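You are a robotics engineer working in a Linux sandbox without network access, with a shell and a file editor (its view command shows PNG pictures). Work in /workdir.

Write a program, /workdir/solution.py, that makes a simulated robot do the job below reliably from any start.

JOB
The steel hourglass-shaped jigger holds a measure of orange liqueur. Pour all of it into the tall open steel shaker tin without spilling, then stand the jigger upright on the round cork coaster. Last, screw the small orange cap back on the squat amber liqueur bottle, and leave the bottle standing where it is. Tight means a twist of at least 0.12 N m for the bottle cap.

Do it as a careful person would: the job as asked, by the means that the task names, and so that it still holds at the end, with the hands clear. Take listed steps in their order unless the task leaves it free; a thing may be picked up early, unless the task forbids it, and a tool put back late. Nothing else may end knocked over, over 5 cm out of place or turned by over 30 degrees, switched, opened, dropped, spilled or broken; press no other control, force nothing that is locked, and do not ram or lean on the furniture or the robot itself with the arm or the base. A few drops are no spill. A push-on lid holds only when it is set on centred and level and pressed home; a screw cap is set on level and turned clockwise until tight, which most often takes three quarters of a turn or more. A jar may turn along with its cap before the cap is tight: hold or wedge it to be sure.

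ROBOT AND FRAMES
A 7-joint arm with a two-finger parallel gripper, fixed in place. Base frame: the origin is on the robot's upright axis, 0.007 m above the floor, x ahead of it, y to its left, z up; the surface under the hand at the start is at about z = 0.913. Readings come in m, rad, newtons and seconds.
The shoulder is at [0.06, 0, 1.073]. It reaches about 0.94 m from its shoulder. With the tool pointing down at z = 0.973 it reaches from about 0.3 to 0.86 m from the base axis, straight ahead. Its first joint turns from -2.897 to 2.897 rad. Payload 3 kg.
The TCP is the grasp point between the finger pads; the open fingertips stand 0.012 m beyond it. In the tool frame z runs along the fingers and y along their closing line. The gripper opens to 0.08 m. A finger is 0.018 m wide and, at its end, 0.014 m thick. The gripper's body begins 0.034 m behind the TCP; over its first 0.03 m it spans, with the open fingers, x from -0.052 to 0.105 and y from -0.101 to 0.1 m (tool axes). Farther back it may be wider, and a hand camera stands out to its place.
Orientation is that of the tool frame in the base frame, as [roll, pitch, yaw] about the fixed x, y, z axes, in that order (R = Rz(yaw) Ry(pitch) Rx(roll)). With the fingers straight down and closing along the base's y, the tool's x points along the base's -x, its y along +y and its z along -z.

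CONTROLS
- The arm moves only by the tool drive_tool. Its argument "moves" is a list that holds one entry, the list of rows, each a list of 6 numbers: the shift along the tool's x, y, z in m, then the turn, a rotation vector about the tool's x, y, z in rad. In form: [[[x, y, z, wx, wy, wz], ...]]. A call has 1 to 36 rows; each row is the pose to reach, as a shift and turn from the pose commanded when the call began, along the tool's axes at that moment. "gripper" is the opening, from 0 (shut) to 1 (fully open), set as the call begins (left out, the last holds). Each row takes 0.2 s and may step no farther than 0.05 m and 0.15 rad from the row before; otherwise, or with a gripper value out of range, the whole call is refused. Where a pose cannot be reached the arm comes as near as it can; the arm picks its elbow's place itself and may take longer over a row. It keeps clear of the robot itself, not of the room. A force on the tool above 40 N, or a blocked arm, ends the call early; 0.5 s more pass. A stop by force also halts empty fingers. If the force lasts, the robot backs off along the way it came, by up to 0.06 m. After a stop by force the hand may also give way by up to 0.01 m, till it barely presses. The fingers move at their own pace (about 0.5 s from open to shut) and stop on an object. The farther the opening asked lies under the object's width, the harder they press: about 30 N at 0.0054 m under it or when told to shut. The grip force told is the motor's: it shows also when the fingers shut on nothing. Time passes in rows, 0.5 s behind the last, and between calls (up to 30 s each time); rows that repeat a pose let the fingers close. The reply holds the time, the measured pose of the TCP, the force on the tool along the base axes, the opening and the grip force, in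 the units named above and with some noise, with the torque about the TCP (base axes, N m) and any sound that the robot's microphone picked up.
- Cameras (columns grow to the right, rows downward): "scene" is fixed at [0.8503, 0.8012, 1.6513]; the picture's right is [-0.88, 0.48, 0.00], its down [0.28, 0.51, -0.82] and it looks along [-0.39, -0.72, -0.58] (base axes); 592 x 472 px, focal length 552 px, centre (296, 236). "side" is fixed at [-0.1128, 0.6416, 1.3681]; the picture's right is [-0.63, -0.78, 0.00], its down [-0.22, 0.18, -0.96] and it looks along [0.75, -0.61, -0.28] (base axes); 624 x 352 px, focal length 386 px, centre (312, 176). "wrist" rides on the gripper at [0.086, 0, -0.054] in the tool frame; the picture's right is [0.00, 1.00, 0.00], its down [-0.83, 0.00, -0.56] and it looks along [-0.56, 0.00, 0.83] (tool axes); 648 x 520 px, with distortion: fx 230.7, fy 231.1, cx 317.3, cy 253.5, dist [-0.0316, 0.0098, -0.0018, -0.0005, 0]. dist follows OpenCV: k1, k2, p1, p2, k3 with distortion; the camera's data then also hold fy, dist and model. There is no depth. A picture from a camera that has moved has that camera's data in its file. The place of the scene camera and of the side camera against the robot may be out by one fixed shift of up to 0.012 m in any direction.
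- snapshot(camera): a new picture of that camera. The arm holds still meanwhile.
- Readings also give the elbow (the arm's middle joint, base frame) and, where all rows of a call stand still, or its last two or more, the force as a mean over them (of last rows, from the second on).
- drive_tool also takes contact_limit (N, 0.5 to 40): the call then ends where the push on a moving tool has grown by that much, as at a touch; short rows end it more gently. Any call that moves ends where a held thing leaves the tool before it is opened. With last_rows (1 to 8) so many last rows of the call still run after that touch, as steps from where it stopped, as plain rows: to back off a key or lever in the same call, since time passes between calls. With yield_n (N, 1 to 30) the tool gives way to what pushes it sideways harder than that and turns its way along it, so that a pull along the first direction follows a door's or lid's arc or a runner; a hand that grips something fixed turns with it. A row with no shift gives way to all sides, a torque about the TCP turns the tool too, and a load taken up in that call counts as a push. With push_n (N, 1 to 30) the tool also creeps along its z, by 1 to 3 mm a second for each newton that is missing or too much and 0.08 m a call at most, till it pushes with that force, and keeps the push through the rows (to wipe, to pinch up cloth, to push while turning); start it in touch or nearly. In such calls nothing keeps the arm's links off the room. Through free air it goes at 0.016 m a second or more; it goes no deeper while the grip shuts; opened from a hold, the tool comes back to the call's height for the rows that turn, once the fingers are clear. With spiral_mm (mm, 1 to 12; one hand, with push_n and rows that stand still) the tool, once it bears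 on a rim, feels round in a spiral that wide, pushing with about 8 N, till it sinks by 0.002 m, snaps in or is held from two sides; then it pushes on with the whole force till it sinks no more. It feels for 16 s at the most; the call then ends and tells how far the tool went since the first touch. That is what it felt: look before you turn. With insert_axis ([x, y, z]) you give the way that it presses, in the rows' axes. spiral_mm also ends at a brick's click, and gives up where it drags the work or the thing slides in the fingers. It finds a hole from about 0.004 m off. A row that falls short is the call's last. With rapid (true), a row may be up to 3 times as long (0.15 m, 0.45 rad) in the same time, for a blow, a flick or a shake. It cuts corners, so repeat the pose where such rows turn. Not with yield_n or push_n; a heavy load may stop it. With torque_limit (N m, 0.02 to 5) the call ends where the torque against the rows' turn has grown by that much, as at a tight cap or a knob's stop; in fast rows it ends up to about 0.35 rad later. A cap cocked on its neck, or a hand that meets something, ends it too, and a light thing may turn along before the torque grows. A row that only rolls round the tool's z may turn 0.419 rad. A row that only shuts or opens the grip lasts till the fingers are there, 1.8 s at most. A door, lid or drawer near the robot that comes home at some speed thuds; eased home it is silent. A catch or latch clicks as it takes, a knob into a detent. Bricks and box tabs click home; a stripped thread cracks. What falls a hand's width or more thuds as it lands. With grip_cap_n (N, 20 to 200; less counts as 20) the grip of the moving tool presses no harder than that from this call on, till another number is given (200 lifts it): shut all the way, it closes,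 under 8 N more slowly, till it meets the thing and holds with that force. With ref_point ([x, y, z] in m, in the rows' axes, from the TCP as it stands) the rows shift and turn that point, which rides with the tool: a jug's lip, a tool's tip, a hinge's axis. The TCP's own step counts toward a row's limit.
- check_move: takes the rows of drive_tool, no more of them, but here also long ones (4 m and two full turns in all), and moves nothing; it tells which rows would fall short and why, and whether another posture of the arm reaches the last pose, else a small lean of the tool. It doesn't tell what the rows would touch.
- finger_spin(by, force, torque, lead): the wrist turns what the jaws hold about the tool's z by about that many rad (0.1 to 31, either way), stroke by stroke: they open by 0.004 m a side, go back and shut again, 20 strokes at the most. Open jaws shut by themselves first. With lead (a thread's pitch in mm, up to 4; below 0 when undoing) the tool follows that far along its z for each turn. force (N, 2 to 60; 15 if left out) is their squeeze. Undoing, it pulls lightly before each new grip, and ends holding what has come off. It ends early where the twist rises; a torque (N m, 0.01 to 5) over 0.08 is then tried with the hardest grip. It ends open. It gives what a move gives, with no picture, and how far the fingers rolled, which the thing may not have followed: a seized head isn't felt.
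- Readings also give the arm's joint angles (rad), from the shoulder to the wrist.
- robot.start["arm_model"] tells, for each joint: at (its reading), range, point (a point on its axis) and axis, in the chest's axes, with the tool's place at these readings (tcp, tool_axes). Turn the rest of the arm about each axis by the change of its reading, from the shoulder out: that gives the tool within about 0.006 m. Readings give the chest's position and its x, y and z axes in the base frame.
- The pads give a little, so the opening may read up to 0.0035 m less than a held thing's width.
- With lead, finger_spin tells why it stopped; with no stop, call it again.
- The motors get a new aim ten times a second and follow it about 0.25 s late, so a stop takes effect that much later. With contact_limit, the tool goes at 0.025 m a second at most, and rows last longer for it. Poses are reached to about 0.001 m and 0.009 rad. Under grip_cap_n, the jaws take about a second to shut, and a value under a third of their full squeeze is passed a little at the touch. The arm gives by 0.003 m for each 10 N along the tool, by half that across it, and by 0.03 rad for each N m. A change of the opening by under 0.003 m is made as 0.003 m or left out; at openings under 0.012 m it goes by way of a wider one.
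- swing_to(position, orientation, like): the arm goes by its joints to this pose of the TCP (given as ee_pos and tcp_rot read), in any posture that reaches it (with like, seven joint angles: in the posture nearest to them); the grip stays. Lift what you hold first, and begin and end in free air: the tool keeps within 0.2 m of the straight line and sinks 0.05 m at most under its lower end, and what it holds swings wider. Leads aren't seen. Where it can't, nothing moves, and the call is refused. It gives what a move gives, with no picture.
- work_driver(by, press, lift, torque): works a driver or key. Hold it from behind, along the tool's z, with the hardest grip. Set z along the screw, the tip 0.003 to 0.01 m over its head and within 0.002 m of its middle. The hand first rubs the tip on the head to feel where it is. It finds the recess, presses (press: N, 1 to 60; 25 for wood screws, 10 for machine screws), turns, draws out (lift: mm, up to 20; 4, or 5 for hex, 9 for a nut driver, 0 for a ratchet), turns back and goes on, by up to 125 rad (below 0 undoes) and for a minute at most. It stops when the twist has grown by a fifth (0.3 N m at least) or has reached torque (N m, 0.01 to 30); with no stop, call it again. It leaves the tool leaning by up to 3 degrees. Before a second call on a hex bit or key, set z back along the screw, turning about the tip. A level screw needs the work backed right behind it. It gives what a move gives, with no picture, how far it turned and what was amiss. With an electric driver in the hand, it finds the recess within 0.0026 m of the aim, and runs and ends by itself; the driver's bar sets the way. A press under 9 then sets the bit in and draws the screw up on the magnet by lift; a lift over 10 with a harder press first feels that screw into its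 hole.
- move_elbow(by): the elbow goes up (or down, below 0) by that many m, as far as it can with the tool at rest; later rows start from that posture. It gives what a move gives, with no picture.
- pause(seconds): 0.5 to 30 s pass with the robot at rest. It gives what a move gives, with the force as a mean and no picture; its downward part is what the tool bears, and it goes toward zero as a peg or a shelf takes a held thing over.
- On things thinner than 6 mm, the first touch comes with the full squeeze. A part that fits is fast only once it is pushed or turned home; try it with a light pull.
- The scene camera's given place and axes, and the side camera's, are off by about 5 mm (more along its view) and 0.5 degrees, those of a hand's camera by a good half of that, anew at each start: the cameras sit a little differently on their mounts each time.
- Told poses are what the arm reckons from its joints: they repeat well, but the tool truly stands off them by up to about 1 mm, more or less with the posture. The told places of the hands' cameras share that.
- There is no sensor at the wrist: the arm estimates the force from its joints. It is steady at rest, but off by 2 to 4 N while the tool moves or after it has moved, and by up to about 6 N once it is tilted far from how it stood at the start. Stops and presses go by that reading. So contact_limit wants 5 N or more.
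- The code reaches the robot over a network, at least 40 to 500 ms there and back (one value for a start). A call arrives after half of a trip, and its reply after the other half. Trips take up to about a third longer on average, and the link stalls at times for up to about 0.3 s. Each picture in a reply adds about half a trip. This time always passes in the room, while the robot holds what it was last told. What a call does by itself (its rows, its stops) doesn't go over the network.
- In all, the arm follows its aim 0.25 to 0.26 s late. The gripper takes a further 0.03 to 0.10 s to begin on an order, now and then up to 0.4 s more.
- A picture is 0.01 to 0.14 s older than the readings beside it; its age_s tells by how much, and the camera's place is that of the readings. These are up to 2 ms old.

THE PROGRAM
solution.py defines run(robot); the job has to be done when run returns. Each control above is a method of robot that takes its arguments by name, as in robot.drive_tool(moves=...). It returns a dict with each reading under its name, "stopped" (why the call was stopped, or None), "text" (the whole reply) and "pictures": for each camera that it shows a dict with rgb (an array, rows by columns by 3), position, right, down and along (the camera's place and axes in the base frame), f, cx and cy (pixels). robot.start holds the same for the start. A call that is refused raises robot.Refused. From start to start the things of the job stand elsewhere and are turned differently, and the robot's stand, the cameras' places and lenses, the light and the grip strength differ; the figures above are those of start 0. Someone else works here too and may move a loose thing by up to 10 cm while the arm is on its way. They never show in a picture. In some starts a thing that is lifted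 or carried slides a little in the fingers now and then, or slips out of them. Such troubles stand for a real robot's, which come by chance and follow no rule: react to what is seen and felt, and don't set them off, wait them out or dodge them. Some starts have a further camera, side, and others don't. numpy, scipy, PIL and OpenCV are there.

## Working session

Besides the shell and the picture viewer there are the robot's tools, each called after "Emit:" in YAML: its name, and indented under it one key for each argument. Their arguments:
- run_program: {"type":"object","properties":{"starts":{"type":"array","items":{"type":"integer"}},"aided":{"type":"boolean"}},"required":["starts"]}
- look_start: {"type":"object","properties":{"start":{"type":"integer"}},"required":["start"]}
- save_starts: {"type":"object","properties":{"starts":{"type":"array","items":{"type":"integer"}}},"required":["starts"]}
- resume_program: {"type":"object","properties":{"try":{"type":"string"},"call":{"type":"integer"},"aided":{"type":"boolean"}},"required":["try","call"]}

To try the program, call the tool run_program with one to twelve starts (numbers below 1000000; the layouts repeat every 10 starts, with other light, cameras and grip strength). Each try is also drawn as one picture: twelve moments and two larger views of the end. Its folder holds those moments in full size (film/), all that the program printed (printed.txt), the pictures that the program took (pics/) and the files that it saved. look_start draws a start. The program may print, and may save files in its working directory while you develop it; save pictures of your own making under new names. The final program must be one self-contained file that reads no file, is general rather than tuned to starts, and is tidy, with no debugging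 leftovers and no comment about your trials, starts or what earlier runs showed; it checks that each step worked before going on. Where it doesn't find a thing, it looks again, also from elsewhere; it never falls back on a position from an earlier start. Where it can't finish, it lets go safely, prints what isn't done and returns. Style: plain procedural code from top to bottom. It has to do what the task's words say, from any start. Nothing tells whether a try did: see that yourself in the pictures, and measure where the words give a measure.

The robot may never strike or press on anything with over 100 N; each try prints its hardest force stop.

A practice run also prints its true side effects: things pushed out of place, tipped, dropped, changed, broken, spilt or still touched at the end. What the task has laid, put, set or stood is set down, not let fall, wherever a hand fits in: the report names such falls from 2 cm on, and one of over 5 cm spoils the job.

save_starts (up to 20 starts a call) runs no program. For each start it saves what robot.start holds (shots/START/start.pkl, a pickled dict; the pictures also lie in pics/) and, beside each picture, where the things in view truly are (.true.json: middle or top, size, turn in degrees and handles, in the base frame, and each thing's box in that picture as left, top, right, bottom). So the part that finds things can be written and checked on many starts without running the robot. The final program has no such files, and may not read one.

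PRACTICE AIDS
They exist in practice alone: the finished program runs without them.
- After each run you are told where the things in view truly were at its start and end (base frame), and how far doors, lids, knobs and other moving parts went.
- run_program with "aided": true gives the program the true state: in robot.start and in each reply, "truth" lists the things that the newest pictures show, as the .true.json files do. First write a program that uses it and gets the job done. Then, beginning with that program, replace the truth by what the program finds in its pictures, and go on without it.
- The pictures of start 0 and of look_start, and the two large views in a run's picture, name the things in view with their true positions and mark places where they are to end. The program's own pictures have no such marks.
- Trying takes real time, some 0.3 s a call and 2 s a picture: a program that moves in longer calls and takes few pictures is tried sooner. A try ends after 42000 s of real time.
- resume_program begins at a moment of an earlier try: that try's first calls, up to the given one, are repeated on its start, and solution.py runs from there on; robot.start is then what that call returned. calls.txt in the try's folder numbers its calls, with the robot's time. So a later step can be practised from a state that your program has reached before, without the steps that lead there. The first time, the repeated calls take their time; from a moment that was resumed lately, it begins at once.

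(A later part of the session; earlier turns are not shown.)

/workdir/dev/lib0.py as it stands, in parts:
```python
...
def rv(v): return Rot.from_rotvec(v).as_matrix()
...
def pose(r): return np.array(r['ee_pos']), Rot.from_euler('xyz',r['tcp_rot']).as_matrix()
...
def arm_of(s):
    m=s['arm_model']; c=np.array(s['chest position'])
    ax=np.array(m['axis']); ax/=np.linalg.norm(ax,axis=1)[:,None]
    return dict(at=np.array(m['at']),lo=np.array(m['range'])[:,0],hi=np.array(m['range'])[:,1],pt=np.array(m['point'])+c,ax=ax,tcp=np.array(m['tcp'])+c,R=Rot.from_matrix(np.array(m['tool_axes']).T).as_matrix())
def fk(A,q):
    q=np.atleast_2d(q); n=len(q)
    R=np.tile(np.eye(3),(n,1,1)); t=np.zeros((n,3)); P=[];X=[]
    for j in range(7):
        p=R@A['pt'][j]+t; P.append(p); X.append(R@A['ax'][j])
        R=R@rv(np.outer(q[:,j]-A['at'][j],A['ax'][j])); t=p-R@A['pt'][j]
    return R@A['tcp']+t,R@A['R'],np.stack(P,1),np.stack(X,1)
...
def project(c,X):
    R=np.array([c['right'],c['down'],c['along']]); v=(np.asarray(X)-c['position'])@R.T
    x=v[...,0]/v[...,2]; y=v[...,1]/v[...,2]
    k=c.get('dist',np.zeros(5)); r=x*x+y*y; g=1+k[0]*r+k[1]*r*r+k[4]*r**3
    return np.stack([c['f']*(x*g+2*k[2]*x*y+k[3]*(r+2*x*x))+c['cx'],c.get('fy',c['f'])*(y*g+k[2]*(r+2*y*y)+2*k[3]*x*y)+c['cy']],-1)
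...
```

Emit:
run_program:
  starts: [9]
  aided: true

```text
start 9: the program ran to its end; ended at 39 s after 35 calls; force stops 0; side effects: none; picture: runs/005_start9/film.png
truly, at the start (base frame, m): jigger middle [0.484, 0.145, 0.974], turned -32.0 degrees; shaker tin middle [0.74, 0.225, 0.996], turned -35.0 degrees; coaster top [0.466, 0.319, 0.919], turned 123.0 degrees; orange liqueur bottle middle [0.715, -0.017, 1.022], turned 68.0 degrees; bottle pourer middle [0.836, 0.049, 1.286], turned -133.0 degrees
truly, at the end (base frame, m): jigger middle [0.484, 0.145, 0.974], turned -32.0 degrees; shaker tin middle [0.74, 0.225, 0.996], turned -35.0 degrees; coaster top [0.466, 0.319, 0.919], turned 123.0 degrees; orange liqueur bottle middle [0.715, -0.017, 1.022], turned 68.0 degrees; mezcal bottle middle [0.836, 0.049, 1.088], turned -133.0 degrees; bottle pourer middle [0.836, 0.049, 1.286], turned -133.0 degrees; lime juice glass middle [0.992, -0.176, 0.949], turned 137.0 degrees
': 137.0, 'tilt': 0, 'foot_top_z': [0.913, 0.987]}
{'name': 'bottle cap', 'centre': [0.642, 0.32, 0.925], 'size': [0.032, 0.031, 0.024], 'yaw': 137.0, 'tilt': 0, 'foot_top_z': [0.913, 0.936]}
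{'name': 'terracotta dish', 'centre': [0.27, 0.542, 0.949], 'size': [0.094, 0.092, 0.039], 'yaw': 137.0, 'tilt': 0, 'foot_top_z': [0.929, 0.968]}
{'name': 'egg', 'centre': [0.194, 0.52, 0.949], 'size': [0.043, 0.043, 0.057], 'yaw': -21.0, 'tilt': 107, 'foot_top_z': [0.917, 0.98]}
{'name': 'garnish board', 'centre': [0.15, 0.491, 0.936], 'size': [0.19, 0.062, 0.015], 'yaw': 139.0, 'tilt': 0, 'foot_top_z': [0.929, 0.944]}
17.4 None [-0.0002 -0.0009 -0.0004] [ 0.004  0.002 -0.003] [-0.3, 0.5, -0.9] [-0.11, -0.12, -0.01]
     [0.421, -0.201, 0.223, 1.958, 0.044, 1.375, -1.541] [ 0.42 -0.2   0.23  1.95  0.04  1.38 -1.54]
21.3 None [0.0003 0.     0.0006] [0.004 0.002 0.002] [0.9, 0.0, -0.8] [-0.07, 0.11, -0.04]
     [0.546, -0.194, 0.108, 1.953, 0.024, 1.379, -3.091] [ 0.55 -0.19  0.11  1.95  0.02  1.38 -3.09]
24.0 None [-0.0008 -0.0001 -0.0006] [-0.002 -0.001  0.001] [1.2, 0.4, -1.4] [-0.28, -0.12, -0.08]
     [0.469, -0.093, 0.031, 2.349, -0.045, 0.016, -3.093] [ 0.47 -0.09  0.04  2.35 -0.03  0.01 -3.11]
{'name': 'mezcal bottle', 'centre': [0.836, 0.049, 1.088], 'size': [0.08, 0.079, 0.35], 'yaw': -133.0, 'tilt': 0, 'foot_top_z': [0.913, 1.263]}
29.0 None [ 0.0004  0.0007 -0.0004] [-0.002  0.    -0.003] [-0.1, -0.8, -0.7] [-0.16, -0.29, 0.1]
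     [2.087, -0.932, -1.562, 2.189, -2.365, 0.321, -1.677] [ 2.3  -0.43 -1.73  2.46  0.07 -0.54 -3.65]
31.6 None [-0.0002 -0.0009  0.    ] [ 0.006 -0.003  0.002] [0.3, 0.2, -2.5] [-0.12, -0.32, -0.28]
     [1.618, -0.77, -1.115, 2.344, -1.986, 0.646, -1.623] [ 1.63 -0.78 -1.12  2.35 -2.    0.67 -1.62]
33.8 None [0.     0.0004 0.0017] [-0.003 -0.001 -0.001] [-0.3, 0.0, -2.8] [-0.22, -0.38, -0.3]
     [1.236, -1.033, -1.133, 2.478, -2.389, 0.623, -1.541] [ 1.24 -1.03 -1.14  2.48 -2.4   0.62 -1.54]
36.2 None [-0.0004 -0.0003  0.0003] [-0.001  0.004 -0.005] [0.1, -0.3, -2.7] [-0.1, -0.38, -0.31]
     [1.105, -1.29, -1.443, 2.231, -2.468, -0.213, -1.957] [ 1.11 -1.29 -1.41  2.2  -2.64 -0.22 -1.76]
38.5 None [ 0.0002  0.0003 -0.0005] [0.    0.001 0.001] [0.6, -0.4, -1.5] [-0.33, -0.22, -0.2]
     [1.302, -1.663, -1.946, 2.066, -2.436, -0.574, -2.557] [ 1.27 -1.73 -1.86  2.03 -2.69 -0.53 -2.33]
{'name': 'lime juice glass', 'centre': [0.992, -0.176, 0.949], 'size': [0.059, 0.058, 0.072], 'yaw': 137.0, 'tilt': 0, 'foot_top_z': [0.913, 0.985]}
```

```bash
cd /workdir && head -24 runs/005_start9/printed.txt | cut -c1-200; ls runs/005_start9 ; cat > dev/m.py <<'E'
import sys, cv2, numpy as np
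# usage: m.py out cols scale files...
out,cols,sc=sys.argv[1],int(sys.argv[2]),float(sys.argv[3])
ims=[]
for f in sys.argv[4:]:
    r=cv2.imread(f); im=np.zeros((520,648,3),np.uint8); im[:r.shape[0],:r.shape[1]]=r[:520,:648]
    im=cv2.resize(im,None,fx=sc,fy=sc,interpolation=cv2.INTER_AREA); cv2.putText(im,f.split('/')[-1][:-4],(5,im.shape[0]-8),0,0.5,(0,255,255),1); ims.append(im)
while len(ims)%cols: ims.append(ims[0]*0)
cv2.imwrite(out,np.vstack([np.hstack(ims[i:i+cols]) for i in range(0,len(ims),cols)]))
E
python3 dev/m.py dev/z.png 3 1 $(ls runs/005_start9/pics/*wrist.png | sed -n '2p;5p;7p;8p;11p;13p')
```

```text
1.1 None [-0.0002 -0.0002 -0.0003] [0. 0. 0.] [0.0, -0.8, -0.5] [-0.04, 0.05, -0.1]
     [-0.175, -0.176, -0.148, 1.337, -0.028, 1.981, -0.332] [-0.17 -0.18 -0.15  1.34 -0.03  1.98 -0.33]
2.7 None [ 0.      0.0009 -0.0003] [ 0.004  0.002 -0.   ] [-0.4, -0.7, -1.2] [-0.01, -0.16, -0.02]
     [-0.084, 0.03, -0.026, 1.093, -0.003, 2.019, -0.01] [-0.08  0.03 -0.03  1.09  0.    2.02 -0.01]
5.4 None [ 0.0005 -0.0003  0.0012] [0.002 0.    0.006] [0.6, -0.3, -1.7] [0.02, -0.05, -0.03]
     [0.234, 0.065, 0.291, 1.047, -0.023, 2.033, 0.07] [ 0.23  0.06  0.29  1.06 -0.02  2.03  0.06]
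8.2 None [-0.0014 -0.002   0.0007] [ 0.    -0.004 -0.001] [0.7, 0.4, -0.7] [-0.05, 0.01, 0.02]
     [0.614, 0.18, 0.613, 0.92, -0.12, 2.066, 0.162] [ 0.62  0.2   0.61  0.9  -0.13  2.08  0.17]
{'name': 'martini glass', 'centre': [0.345, 0.453, 0.996], 'size': [0.11, 0.11, 0.165], 'yaw': 117.0, 'tilt': 0, 'foot_top_z': [0.913, 1.078]}
11.1 None [ 0.0016  0.0014 -0.0005] [-0.002  0.    -0.002] [-0.2, -1.1, -0.8] [-0.03, -0.03, -0.07]
     [0.232, 0.066, 0.293, 1.051, -0.019, 2.026, 0.065] [ 0.23  0.06  0.29  1.06 -0.02  2.03  0.06]
13.4 None [-0.0006  0.0003  0.0001] [-0.002  0.004 -0.004] [-0.1, -1.3, 0.1] [0.12, -0.09, -0.14]
     [0.288, -0.202, 0.344, 1.95, 0.072, 1.388, 0.007] [ 0.29 -0.2   0.34  1.95  0.07  1.38  0.01]
{'name': 'shaker cap', 'centre': [0.551, 0.424, 0.999], 'size': [0.06, 0.06, 0.022], 'yaw': 137.0, 'tilt': 180, 'foot_top_z': [0.987, 1.01]}
{'name': 'shaker strainer top', 'centre': [0.551, 0.424, 0.95], 'size': [0.093, 0.093, 0.074], 'yaw': 137.0, 'tilt': 0, 'foot_top_z': [0.913, 0.987]}
{'name': 'bottle cap', 'centre': [0.642, 0.32, 0.925], 'size': [0.032, 0.031, 0.024], 'yaw': 137.0, 'tilt': 0, 'foot_top_z': [0.913, 0.936]}
{'name': 'terracotta dish', 'centre': [0.27, 0.542, 0.949], 'size': [0.094, 0.092, 0.039], 'yaw': 137.0, 'tilt': 0, 'foot_top_z': [0.929, 0.968]}
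{'name': 'egg', 'centre': [0.194, 0.52, 0.949], 'size': [0.043, 0.043, 0.057], 'yaw': -21.0, 'tilt': 107, 'foot_top_z': [0.917, 0.98]}
{'name': 'garnish board', 'centre': [0.15, 0.491, 0.936], 'size': [0.19, 0.062, 0.015], 'yaw': 139.0, 'tilt': 0, 'foot_top_z': [0.929, 0.944]}
17.4 None [-0.0002 -0.0009 -0.0004] [ 0.004  0.002 -0.003] [-0.3, 0.5, -0.9] [-0.11, -0.12, -0.01]
     [0.421, -0.201, 0.223, 1.958, 0.044, 1.375, -1.541] [ 0.42 -0.2   0.23  1.95  0.04  1.38 -1.54]
21.3 None [0.0003 0.     0.0006] [0.004 0.002 0.002] [0.9, 0.0, -0.8] [-0.07, 0.11, -0.04]
     [0.546, -0.194, 0.108, 1.953, 0.024, 1.379, -3.091] [ 0.55 -0.19  0.11  1.95  0.02  1.38 -3.09]
24.0 None [-0.0008 -0.0001 -0.0006] [-0.002 -0.001  0.001] [1.2, 0.4, -1.4] [-0.28, -0.12, -0.08]
calls.txt
e1.pkl
film
film.png
pics
printed.txt
solution.py
```

View /workdir/dev/z.png

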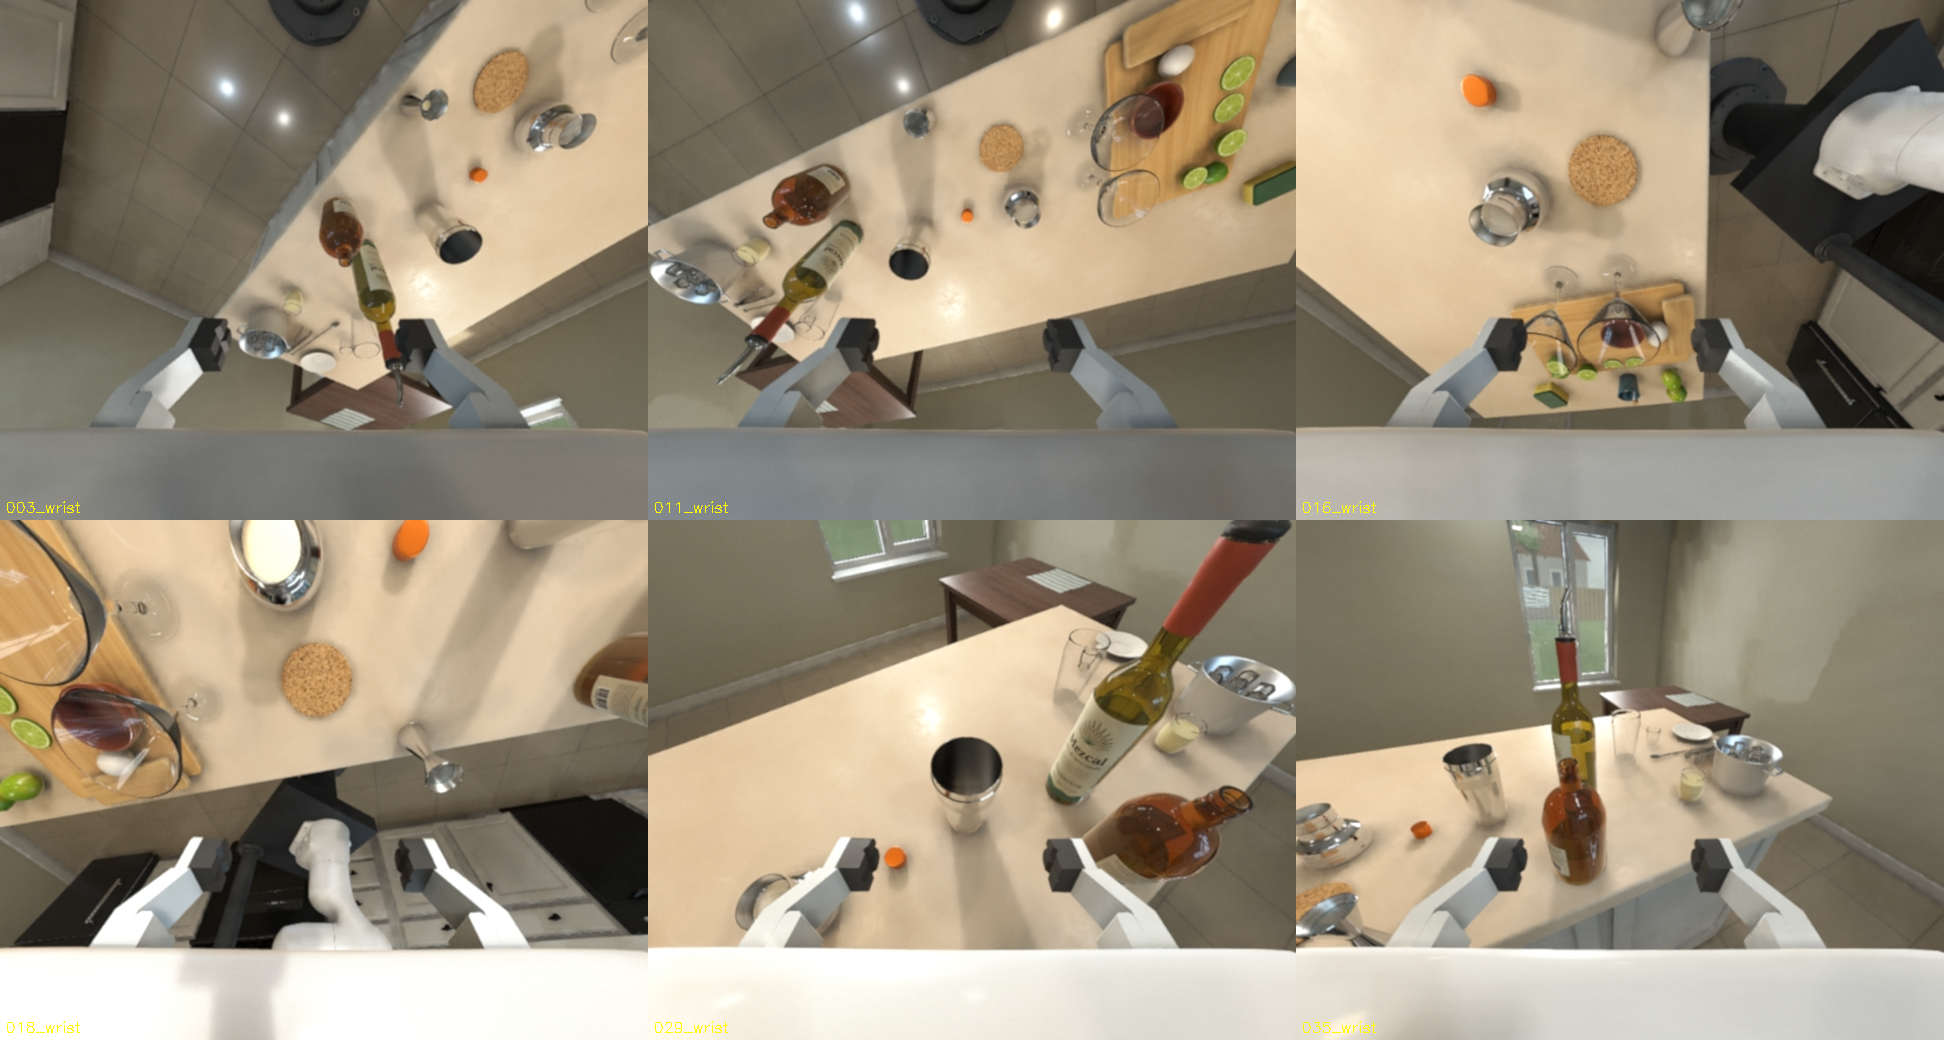

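```bash
cd /workdir && cat > dev/calib.py <<'E'
import sys; sys.path.insert(0,'dev')
from lib0 import *
from scipy.optimize import least_squares
def camR(c): return Rot.from_matrix(np.array([c['right'],c['down'],c['along']]).T).as_matrix()
def fix(c,x):
    R=camR(c); d=dict(c); d['position']=c['position']+R@x[:3]; R2=R@rv(x[3:6]); d['right'],d['down'],d['along']=R2.T; return d
def rays(c,uv):
    K=np.array([[c['f'],0,c['cx']],[0,c.get('fy',c['f']),c['cy']],[0,0,1]])
    n=cv2.undistortPointsIter(np.asarray(uv,float).reshape(-1,1,2),K,np.array(c.get('dist',np.zeros(5))),None,None,(3,30,1e-9))[:,0]
    d=np.c_[n,np.ones(len(n))]; return d/np.linalg.norm(d,axis=1)[:,None]
def calib(cams,verbose=True):
    sift=cv2.SIFT_create(contrastThreshold=0.015,enable_precise_upscale=True); F=[]
    mask=np.full((520,648),255,np.uint8); mask[410:]=0; mask[300:,50:245]=0; mask[300:,385:570]=0
    for c in cams:
        k,d=sift.detectAndCompute(cv2.cvtColor(c['rgb'],cv2.COLOR_RGB2GRAY),mask)
        F.append((rays(c,[a.pt for a in k]),d))
    M=[]; bf=cv2.BFMatcher()
    for i in range(len(cams)):
        for j in range(i):
            if np.linalg.norm(cams[i]['position']-cams[j]['position'])<0.02: continue
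            for a,b in bf.knnMatch(F[i][1],F[j][1],2):
                if a.distance<0.75*b.distance: M.append((i,j,*F[i][0][a.queryIdx],*F[j][0][a.trainIdx]))
    M=np.array(M); I=M[:,0].astype(int); J=M[:,1].astype(int)
    Rs=np.array([camR(c) for c in cams]); Ps=np.array([c['position'] for c in cams])
    def res(x,s):
        R=Rs@rv(x[3:]); P=Ps+Rs@x[:3]
        a=np.einsum('nij,nj->ni',R[I[s]],M[s,2:5]); b=np.einsum('nij,nj->ni',R[J[s]],M[s,5:8]); t=P[I[s]]-P[J[s]]
        return 230*np.sum(np.cross(a,b)*t,1)/np.sqrt((np.cross(t,a)**2).sum(1)+(np.cross(t,b)**2).sum(1))
    x=np.zeros(6); al=np.ones(len(M),bool)
    for th,fs in((8,1.5),(2,0.4),(1,0.2)):
        s=np.abs(res(x,al))<th
        o=least_squares(res,x,args=(s,),loss='cauchy',f_scale=fs,x_scale=1e-3); x=o.x
    sd=np.sqrt(np.diag(np.linalg.inv(o.jac.T@o.jac)))*0.25
    if verbose: print(len(M),s.sum(),np.median(np.abs(o.fun)).round(3),(x*1e3).round(2),(sd*1e3).round(2))
    return x
if __name__=='__main__':
    log,T=pickle.load(open(sys.argv[1],'rb'))
    cams=[l['pictures']['wrist'] for l in log if 'wrist' in l['pictures']]
    for l in log[:4]:
        if 'wrist' in l['pictures']:
            p,R=pose(l); c=l['pictures']['wrist']; print((R.T@(c['position']-p)).round(4),(R.T@camR(c)).round(4).tolist())
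    calib(cams); calib(cams[::2]); calib(cams[1::2])
E
python3 dev/calib.py runs/005_start9/e1.pkl; python3 - <<'E'
import sys; sys.path.insert(0,'/workdir/dev')
from calib import *
for i in range(6):
    s=pickle.load(open(f'/workdir/shots/{i}/start.pkl','rb')); p,R=pose(s); c=s['pictures']['wrist']
    print((R.T@(c['position']-p)).round(4),(R.T@camR(c)).round(3).tolist(),c['f'],c['fy'],c['cx'],c['cy'],c['dist'])
E
```

```text
[ 0.0873  0.0001 -0.0534] [[0.0005, -0.8279, -0.5608], [1.0, 0.0006, -0.0001], [0.0004, -0.5608, 0.8279]]
[ 0.0876 -0.0004 -0.0535] [[0.0008, -0.8268, -0.5626], [1.0, 0.0006, 0.0006], [-0.0001, -0.5626, 0.8268]]
[ 0.0876 -0.0003 -0.0533] [[0.0016, -0.8277, -0.5612], [1.0, 0.0008, 0.0016], [-0.0009, -0.5612, 0.8277]]
2523 955 0.145 [ 2.29  2.03 -6.32  2.64  0.05 -3.34] [0.13 0.1  0.16 0.19 0.31 0.23]
451 154 0.171 [ 2.75  1.95 -6.31  2.83 -0.58 -3.05] [0.49 0.16 0.53 0.34 0.86 0.6 ]
517 132 0.145 [ 1.95  1.34 -5.67  2.4   0.49 -2.61] [0.27 0.43 0.46 0.67 0.66 0.69]
[ 0.0876 -0.0002 -0.0529] [[-0.0, -0.827, -0.562], [1.0, -0.001, 0.001], [-0.001, -0.562, 0.827]] 230.7 231.1 317.3 253.5 [-0.0316  0.0098 -0.0018 -0.0005  0.    ]
[ 0.0873 -0.0002 -0.0532] [[0.0, -0.827, -0.562], [1.0, 0.0, 0.0], [0.0, -0.562, 0.827]] 230.7 231.1 317.3 253.5 [-0.0316  0.0098 -0.0018 -0.0005  0.    ]
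[ 0.0875 -0.0002 -0.0534] [[0.001, -0.828, -0.561], [1.0, 0.0, 0.001], [-0.0, -0.561, 0.828]] 230.7 231.1 317.3 253.5 [-0.0316  0.0098 -0.0018 -0.0005  0.    ]
[ 0.0875  0.     -0.0532] [[-0.0, -0.827, -0.562], [1.0, -0.001, 0.001], [-0.001, -0.562, 0.827]] 230.7 231.1 317.3 253.5 [-0.0316  0.0098 -0.0018 -0.0005  0.    ]
[ 0.0876 -0.0002 -0.0535] [[-0.0, -0.827, -0.562], [1.0, 0.0, -0.001], [0.001, -0.562, 0.827]] 230.7 231.1 317.3 253.5 [-0.0316  0.0098 -0.0018 -0.0005  0.    ]
[ 0.0876  0.0002 -0.0531] [[-0.0, -0.827, -0.562], [1.0, -0.0, 0.0], [-0.0, -0.562, 0.827]] 230.7 231.1 317.3 253.5 [-0.0316  0.0098 -0.0018 -0.0005  0.    ]
```

```bash
cd /workdir && cat > dev/ovl.py <<'E'
import sys; sys.path.insert(0,'dev')
from calib import *
log,T=pickle.load(open('runs/005_start9/e1.pkl','rb'))
A=arm_of(log[0])
def hand_balls(opening):
    b=[(0,y,-0.054,0.022) for y in np.linspace(-0.081,0.081,11)]
    b+=[(0,y,-0.078,0.028) for y in np.linspace(-0.077,0.077,7)]
    b+=[(0,y,-0.103,0.034) for y in np.linspace(-0.073,0.073,5)]
    b+=[(x,y,-0.044,0.012) for x in(-0.008,0.008) for y in(-0.091,0.091)]
    b+=[(0,s*(opening/2+y),z,r) for s in(-1,1) for y,z,r in((0.007,0.003,0.011),(0.012,-0.011,0.012),(0.016,-0.026,0.014))]
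    b+=[(0.095,0,-0.066,0.024),(0.058,0,-0.084,0.014),(-0.034,0,-0.062,0.031)]
    b+=[(0,0,-0.135,0.052),(0,0,-0.18,0.055),(0,0,-0.235,0.058),(0,0.06,-0.125,0.033)]
    return np.array(b)
def balls(q):
    p,R,P,X=fk(A,q); p,R,P,X=p[0],R[0],P[0],X[0]
    h=hand_balls(0.08); out=[np.r_[p+R@b[:3],b[3]] for b in h]
    W=P[5]
    for a,s,r in((0,0,.058),(0,.075,.058),(-.07,.085,.04),(-.13,.07,.04),(-.19,.025,.06),(-.25,0,.062),(-.31,0,.064)): out.append(np.r_[W+a*X[4]+s*X[5],r])
    for s in(-.055,.055): out.append(np.r_[P[3]+s*X[3],.065])
    return np.array(out)
tiles=[]
def tile(l,cam,only=None,hw=110,ctr=None):
    c=l['pictures'][cam]; B=balls(np.array(l['joint angles']))
    u=project(c,B[-9,:3]*0.5+0.5*pose(l)[0] if ctr is None else ctr); s=250/hw
    M=np.array([[s,0,250-s*u[0]],[0,s,250-s*u[1]]]); im=cv2.warpAffine(c['rgb'],M,(500,500),flags=cv2.INTER_CUBIC)
    m=np.zeros((500,500),np.uint8)
    for b in B:
        v=M@np.r_[project(c,b[:3]),1]; cv2.circle(m,(int(v[0]),int(v[1])),int(s*c['f']*b[3]/((b[:3]-c['position'])@c['along'])),255,-1)
    cv2.drawContours(im,cv2.findContours(m,cv2.RETR_LIST,1)[0],-1,(255,0,0),1)
    return im
for l in log:
    if 'scene' in l['pictures'] and l is not log[0]:
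        tiles+=[tile(l,'side',hw=150)]
for i,cam in((5,'side'),(15,'scene'),(18,'side'),(6,'scene')):
    l=pickle.load(open(f'shots/{i}/start.pkl','rb')); A=arm_of(l); tiles.append(tile(l,cam,hw=90,ctr=pose(l)[0]+[0,0,.07]))
cv2.imwrite('dev/z.png',np.vstack([np.hstack(tiles[:4]),np.hstack(tiles[4:8])])[:,:,::-1])
# pole foot
def tri(obs):
    M=np.zeros((3,3));b=np.zeros(3)
    for i,cam,uv in obs:
        c=pickle.load(open(f'shots/{i}/start.pkl','rb'))['pictures'][cam]; d=camR(c)@rays(c,[uv])[0]; N=np.eye(3)-np.outer(d,d); M+=N; b+=N@c['position']
    return np.linalg.solve(M,b)
print(tri([(0,'scene',(535,293)),(1,'scene',(162,230)),(4,'scene',(229,211)),(10,'scene',(338,140)),(11,'scene',(494,345))]))
E
python3 dev/ovl.py
```

```text
[-0.17395972  0.17497673  0.73879391]
```

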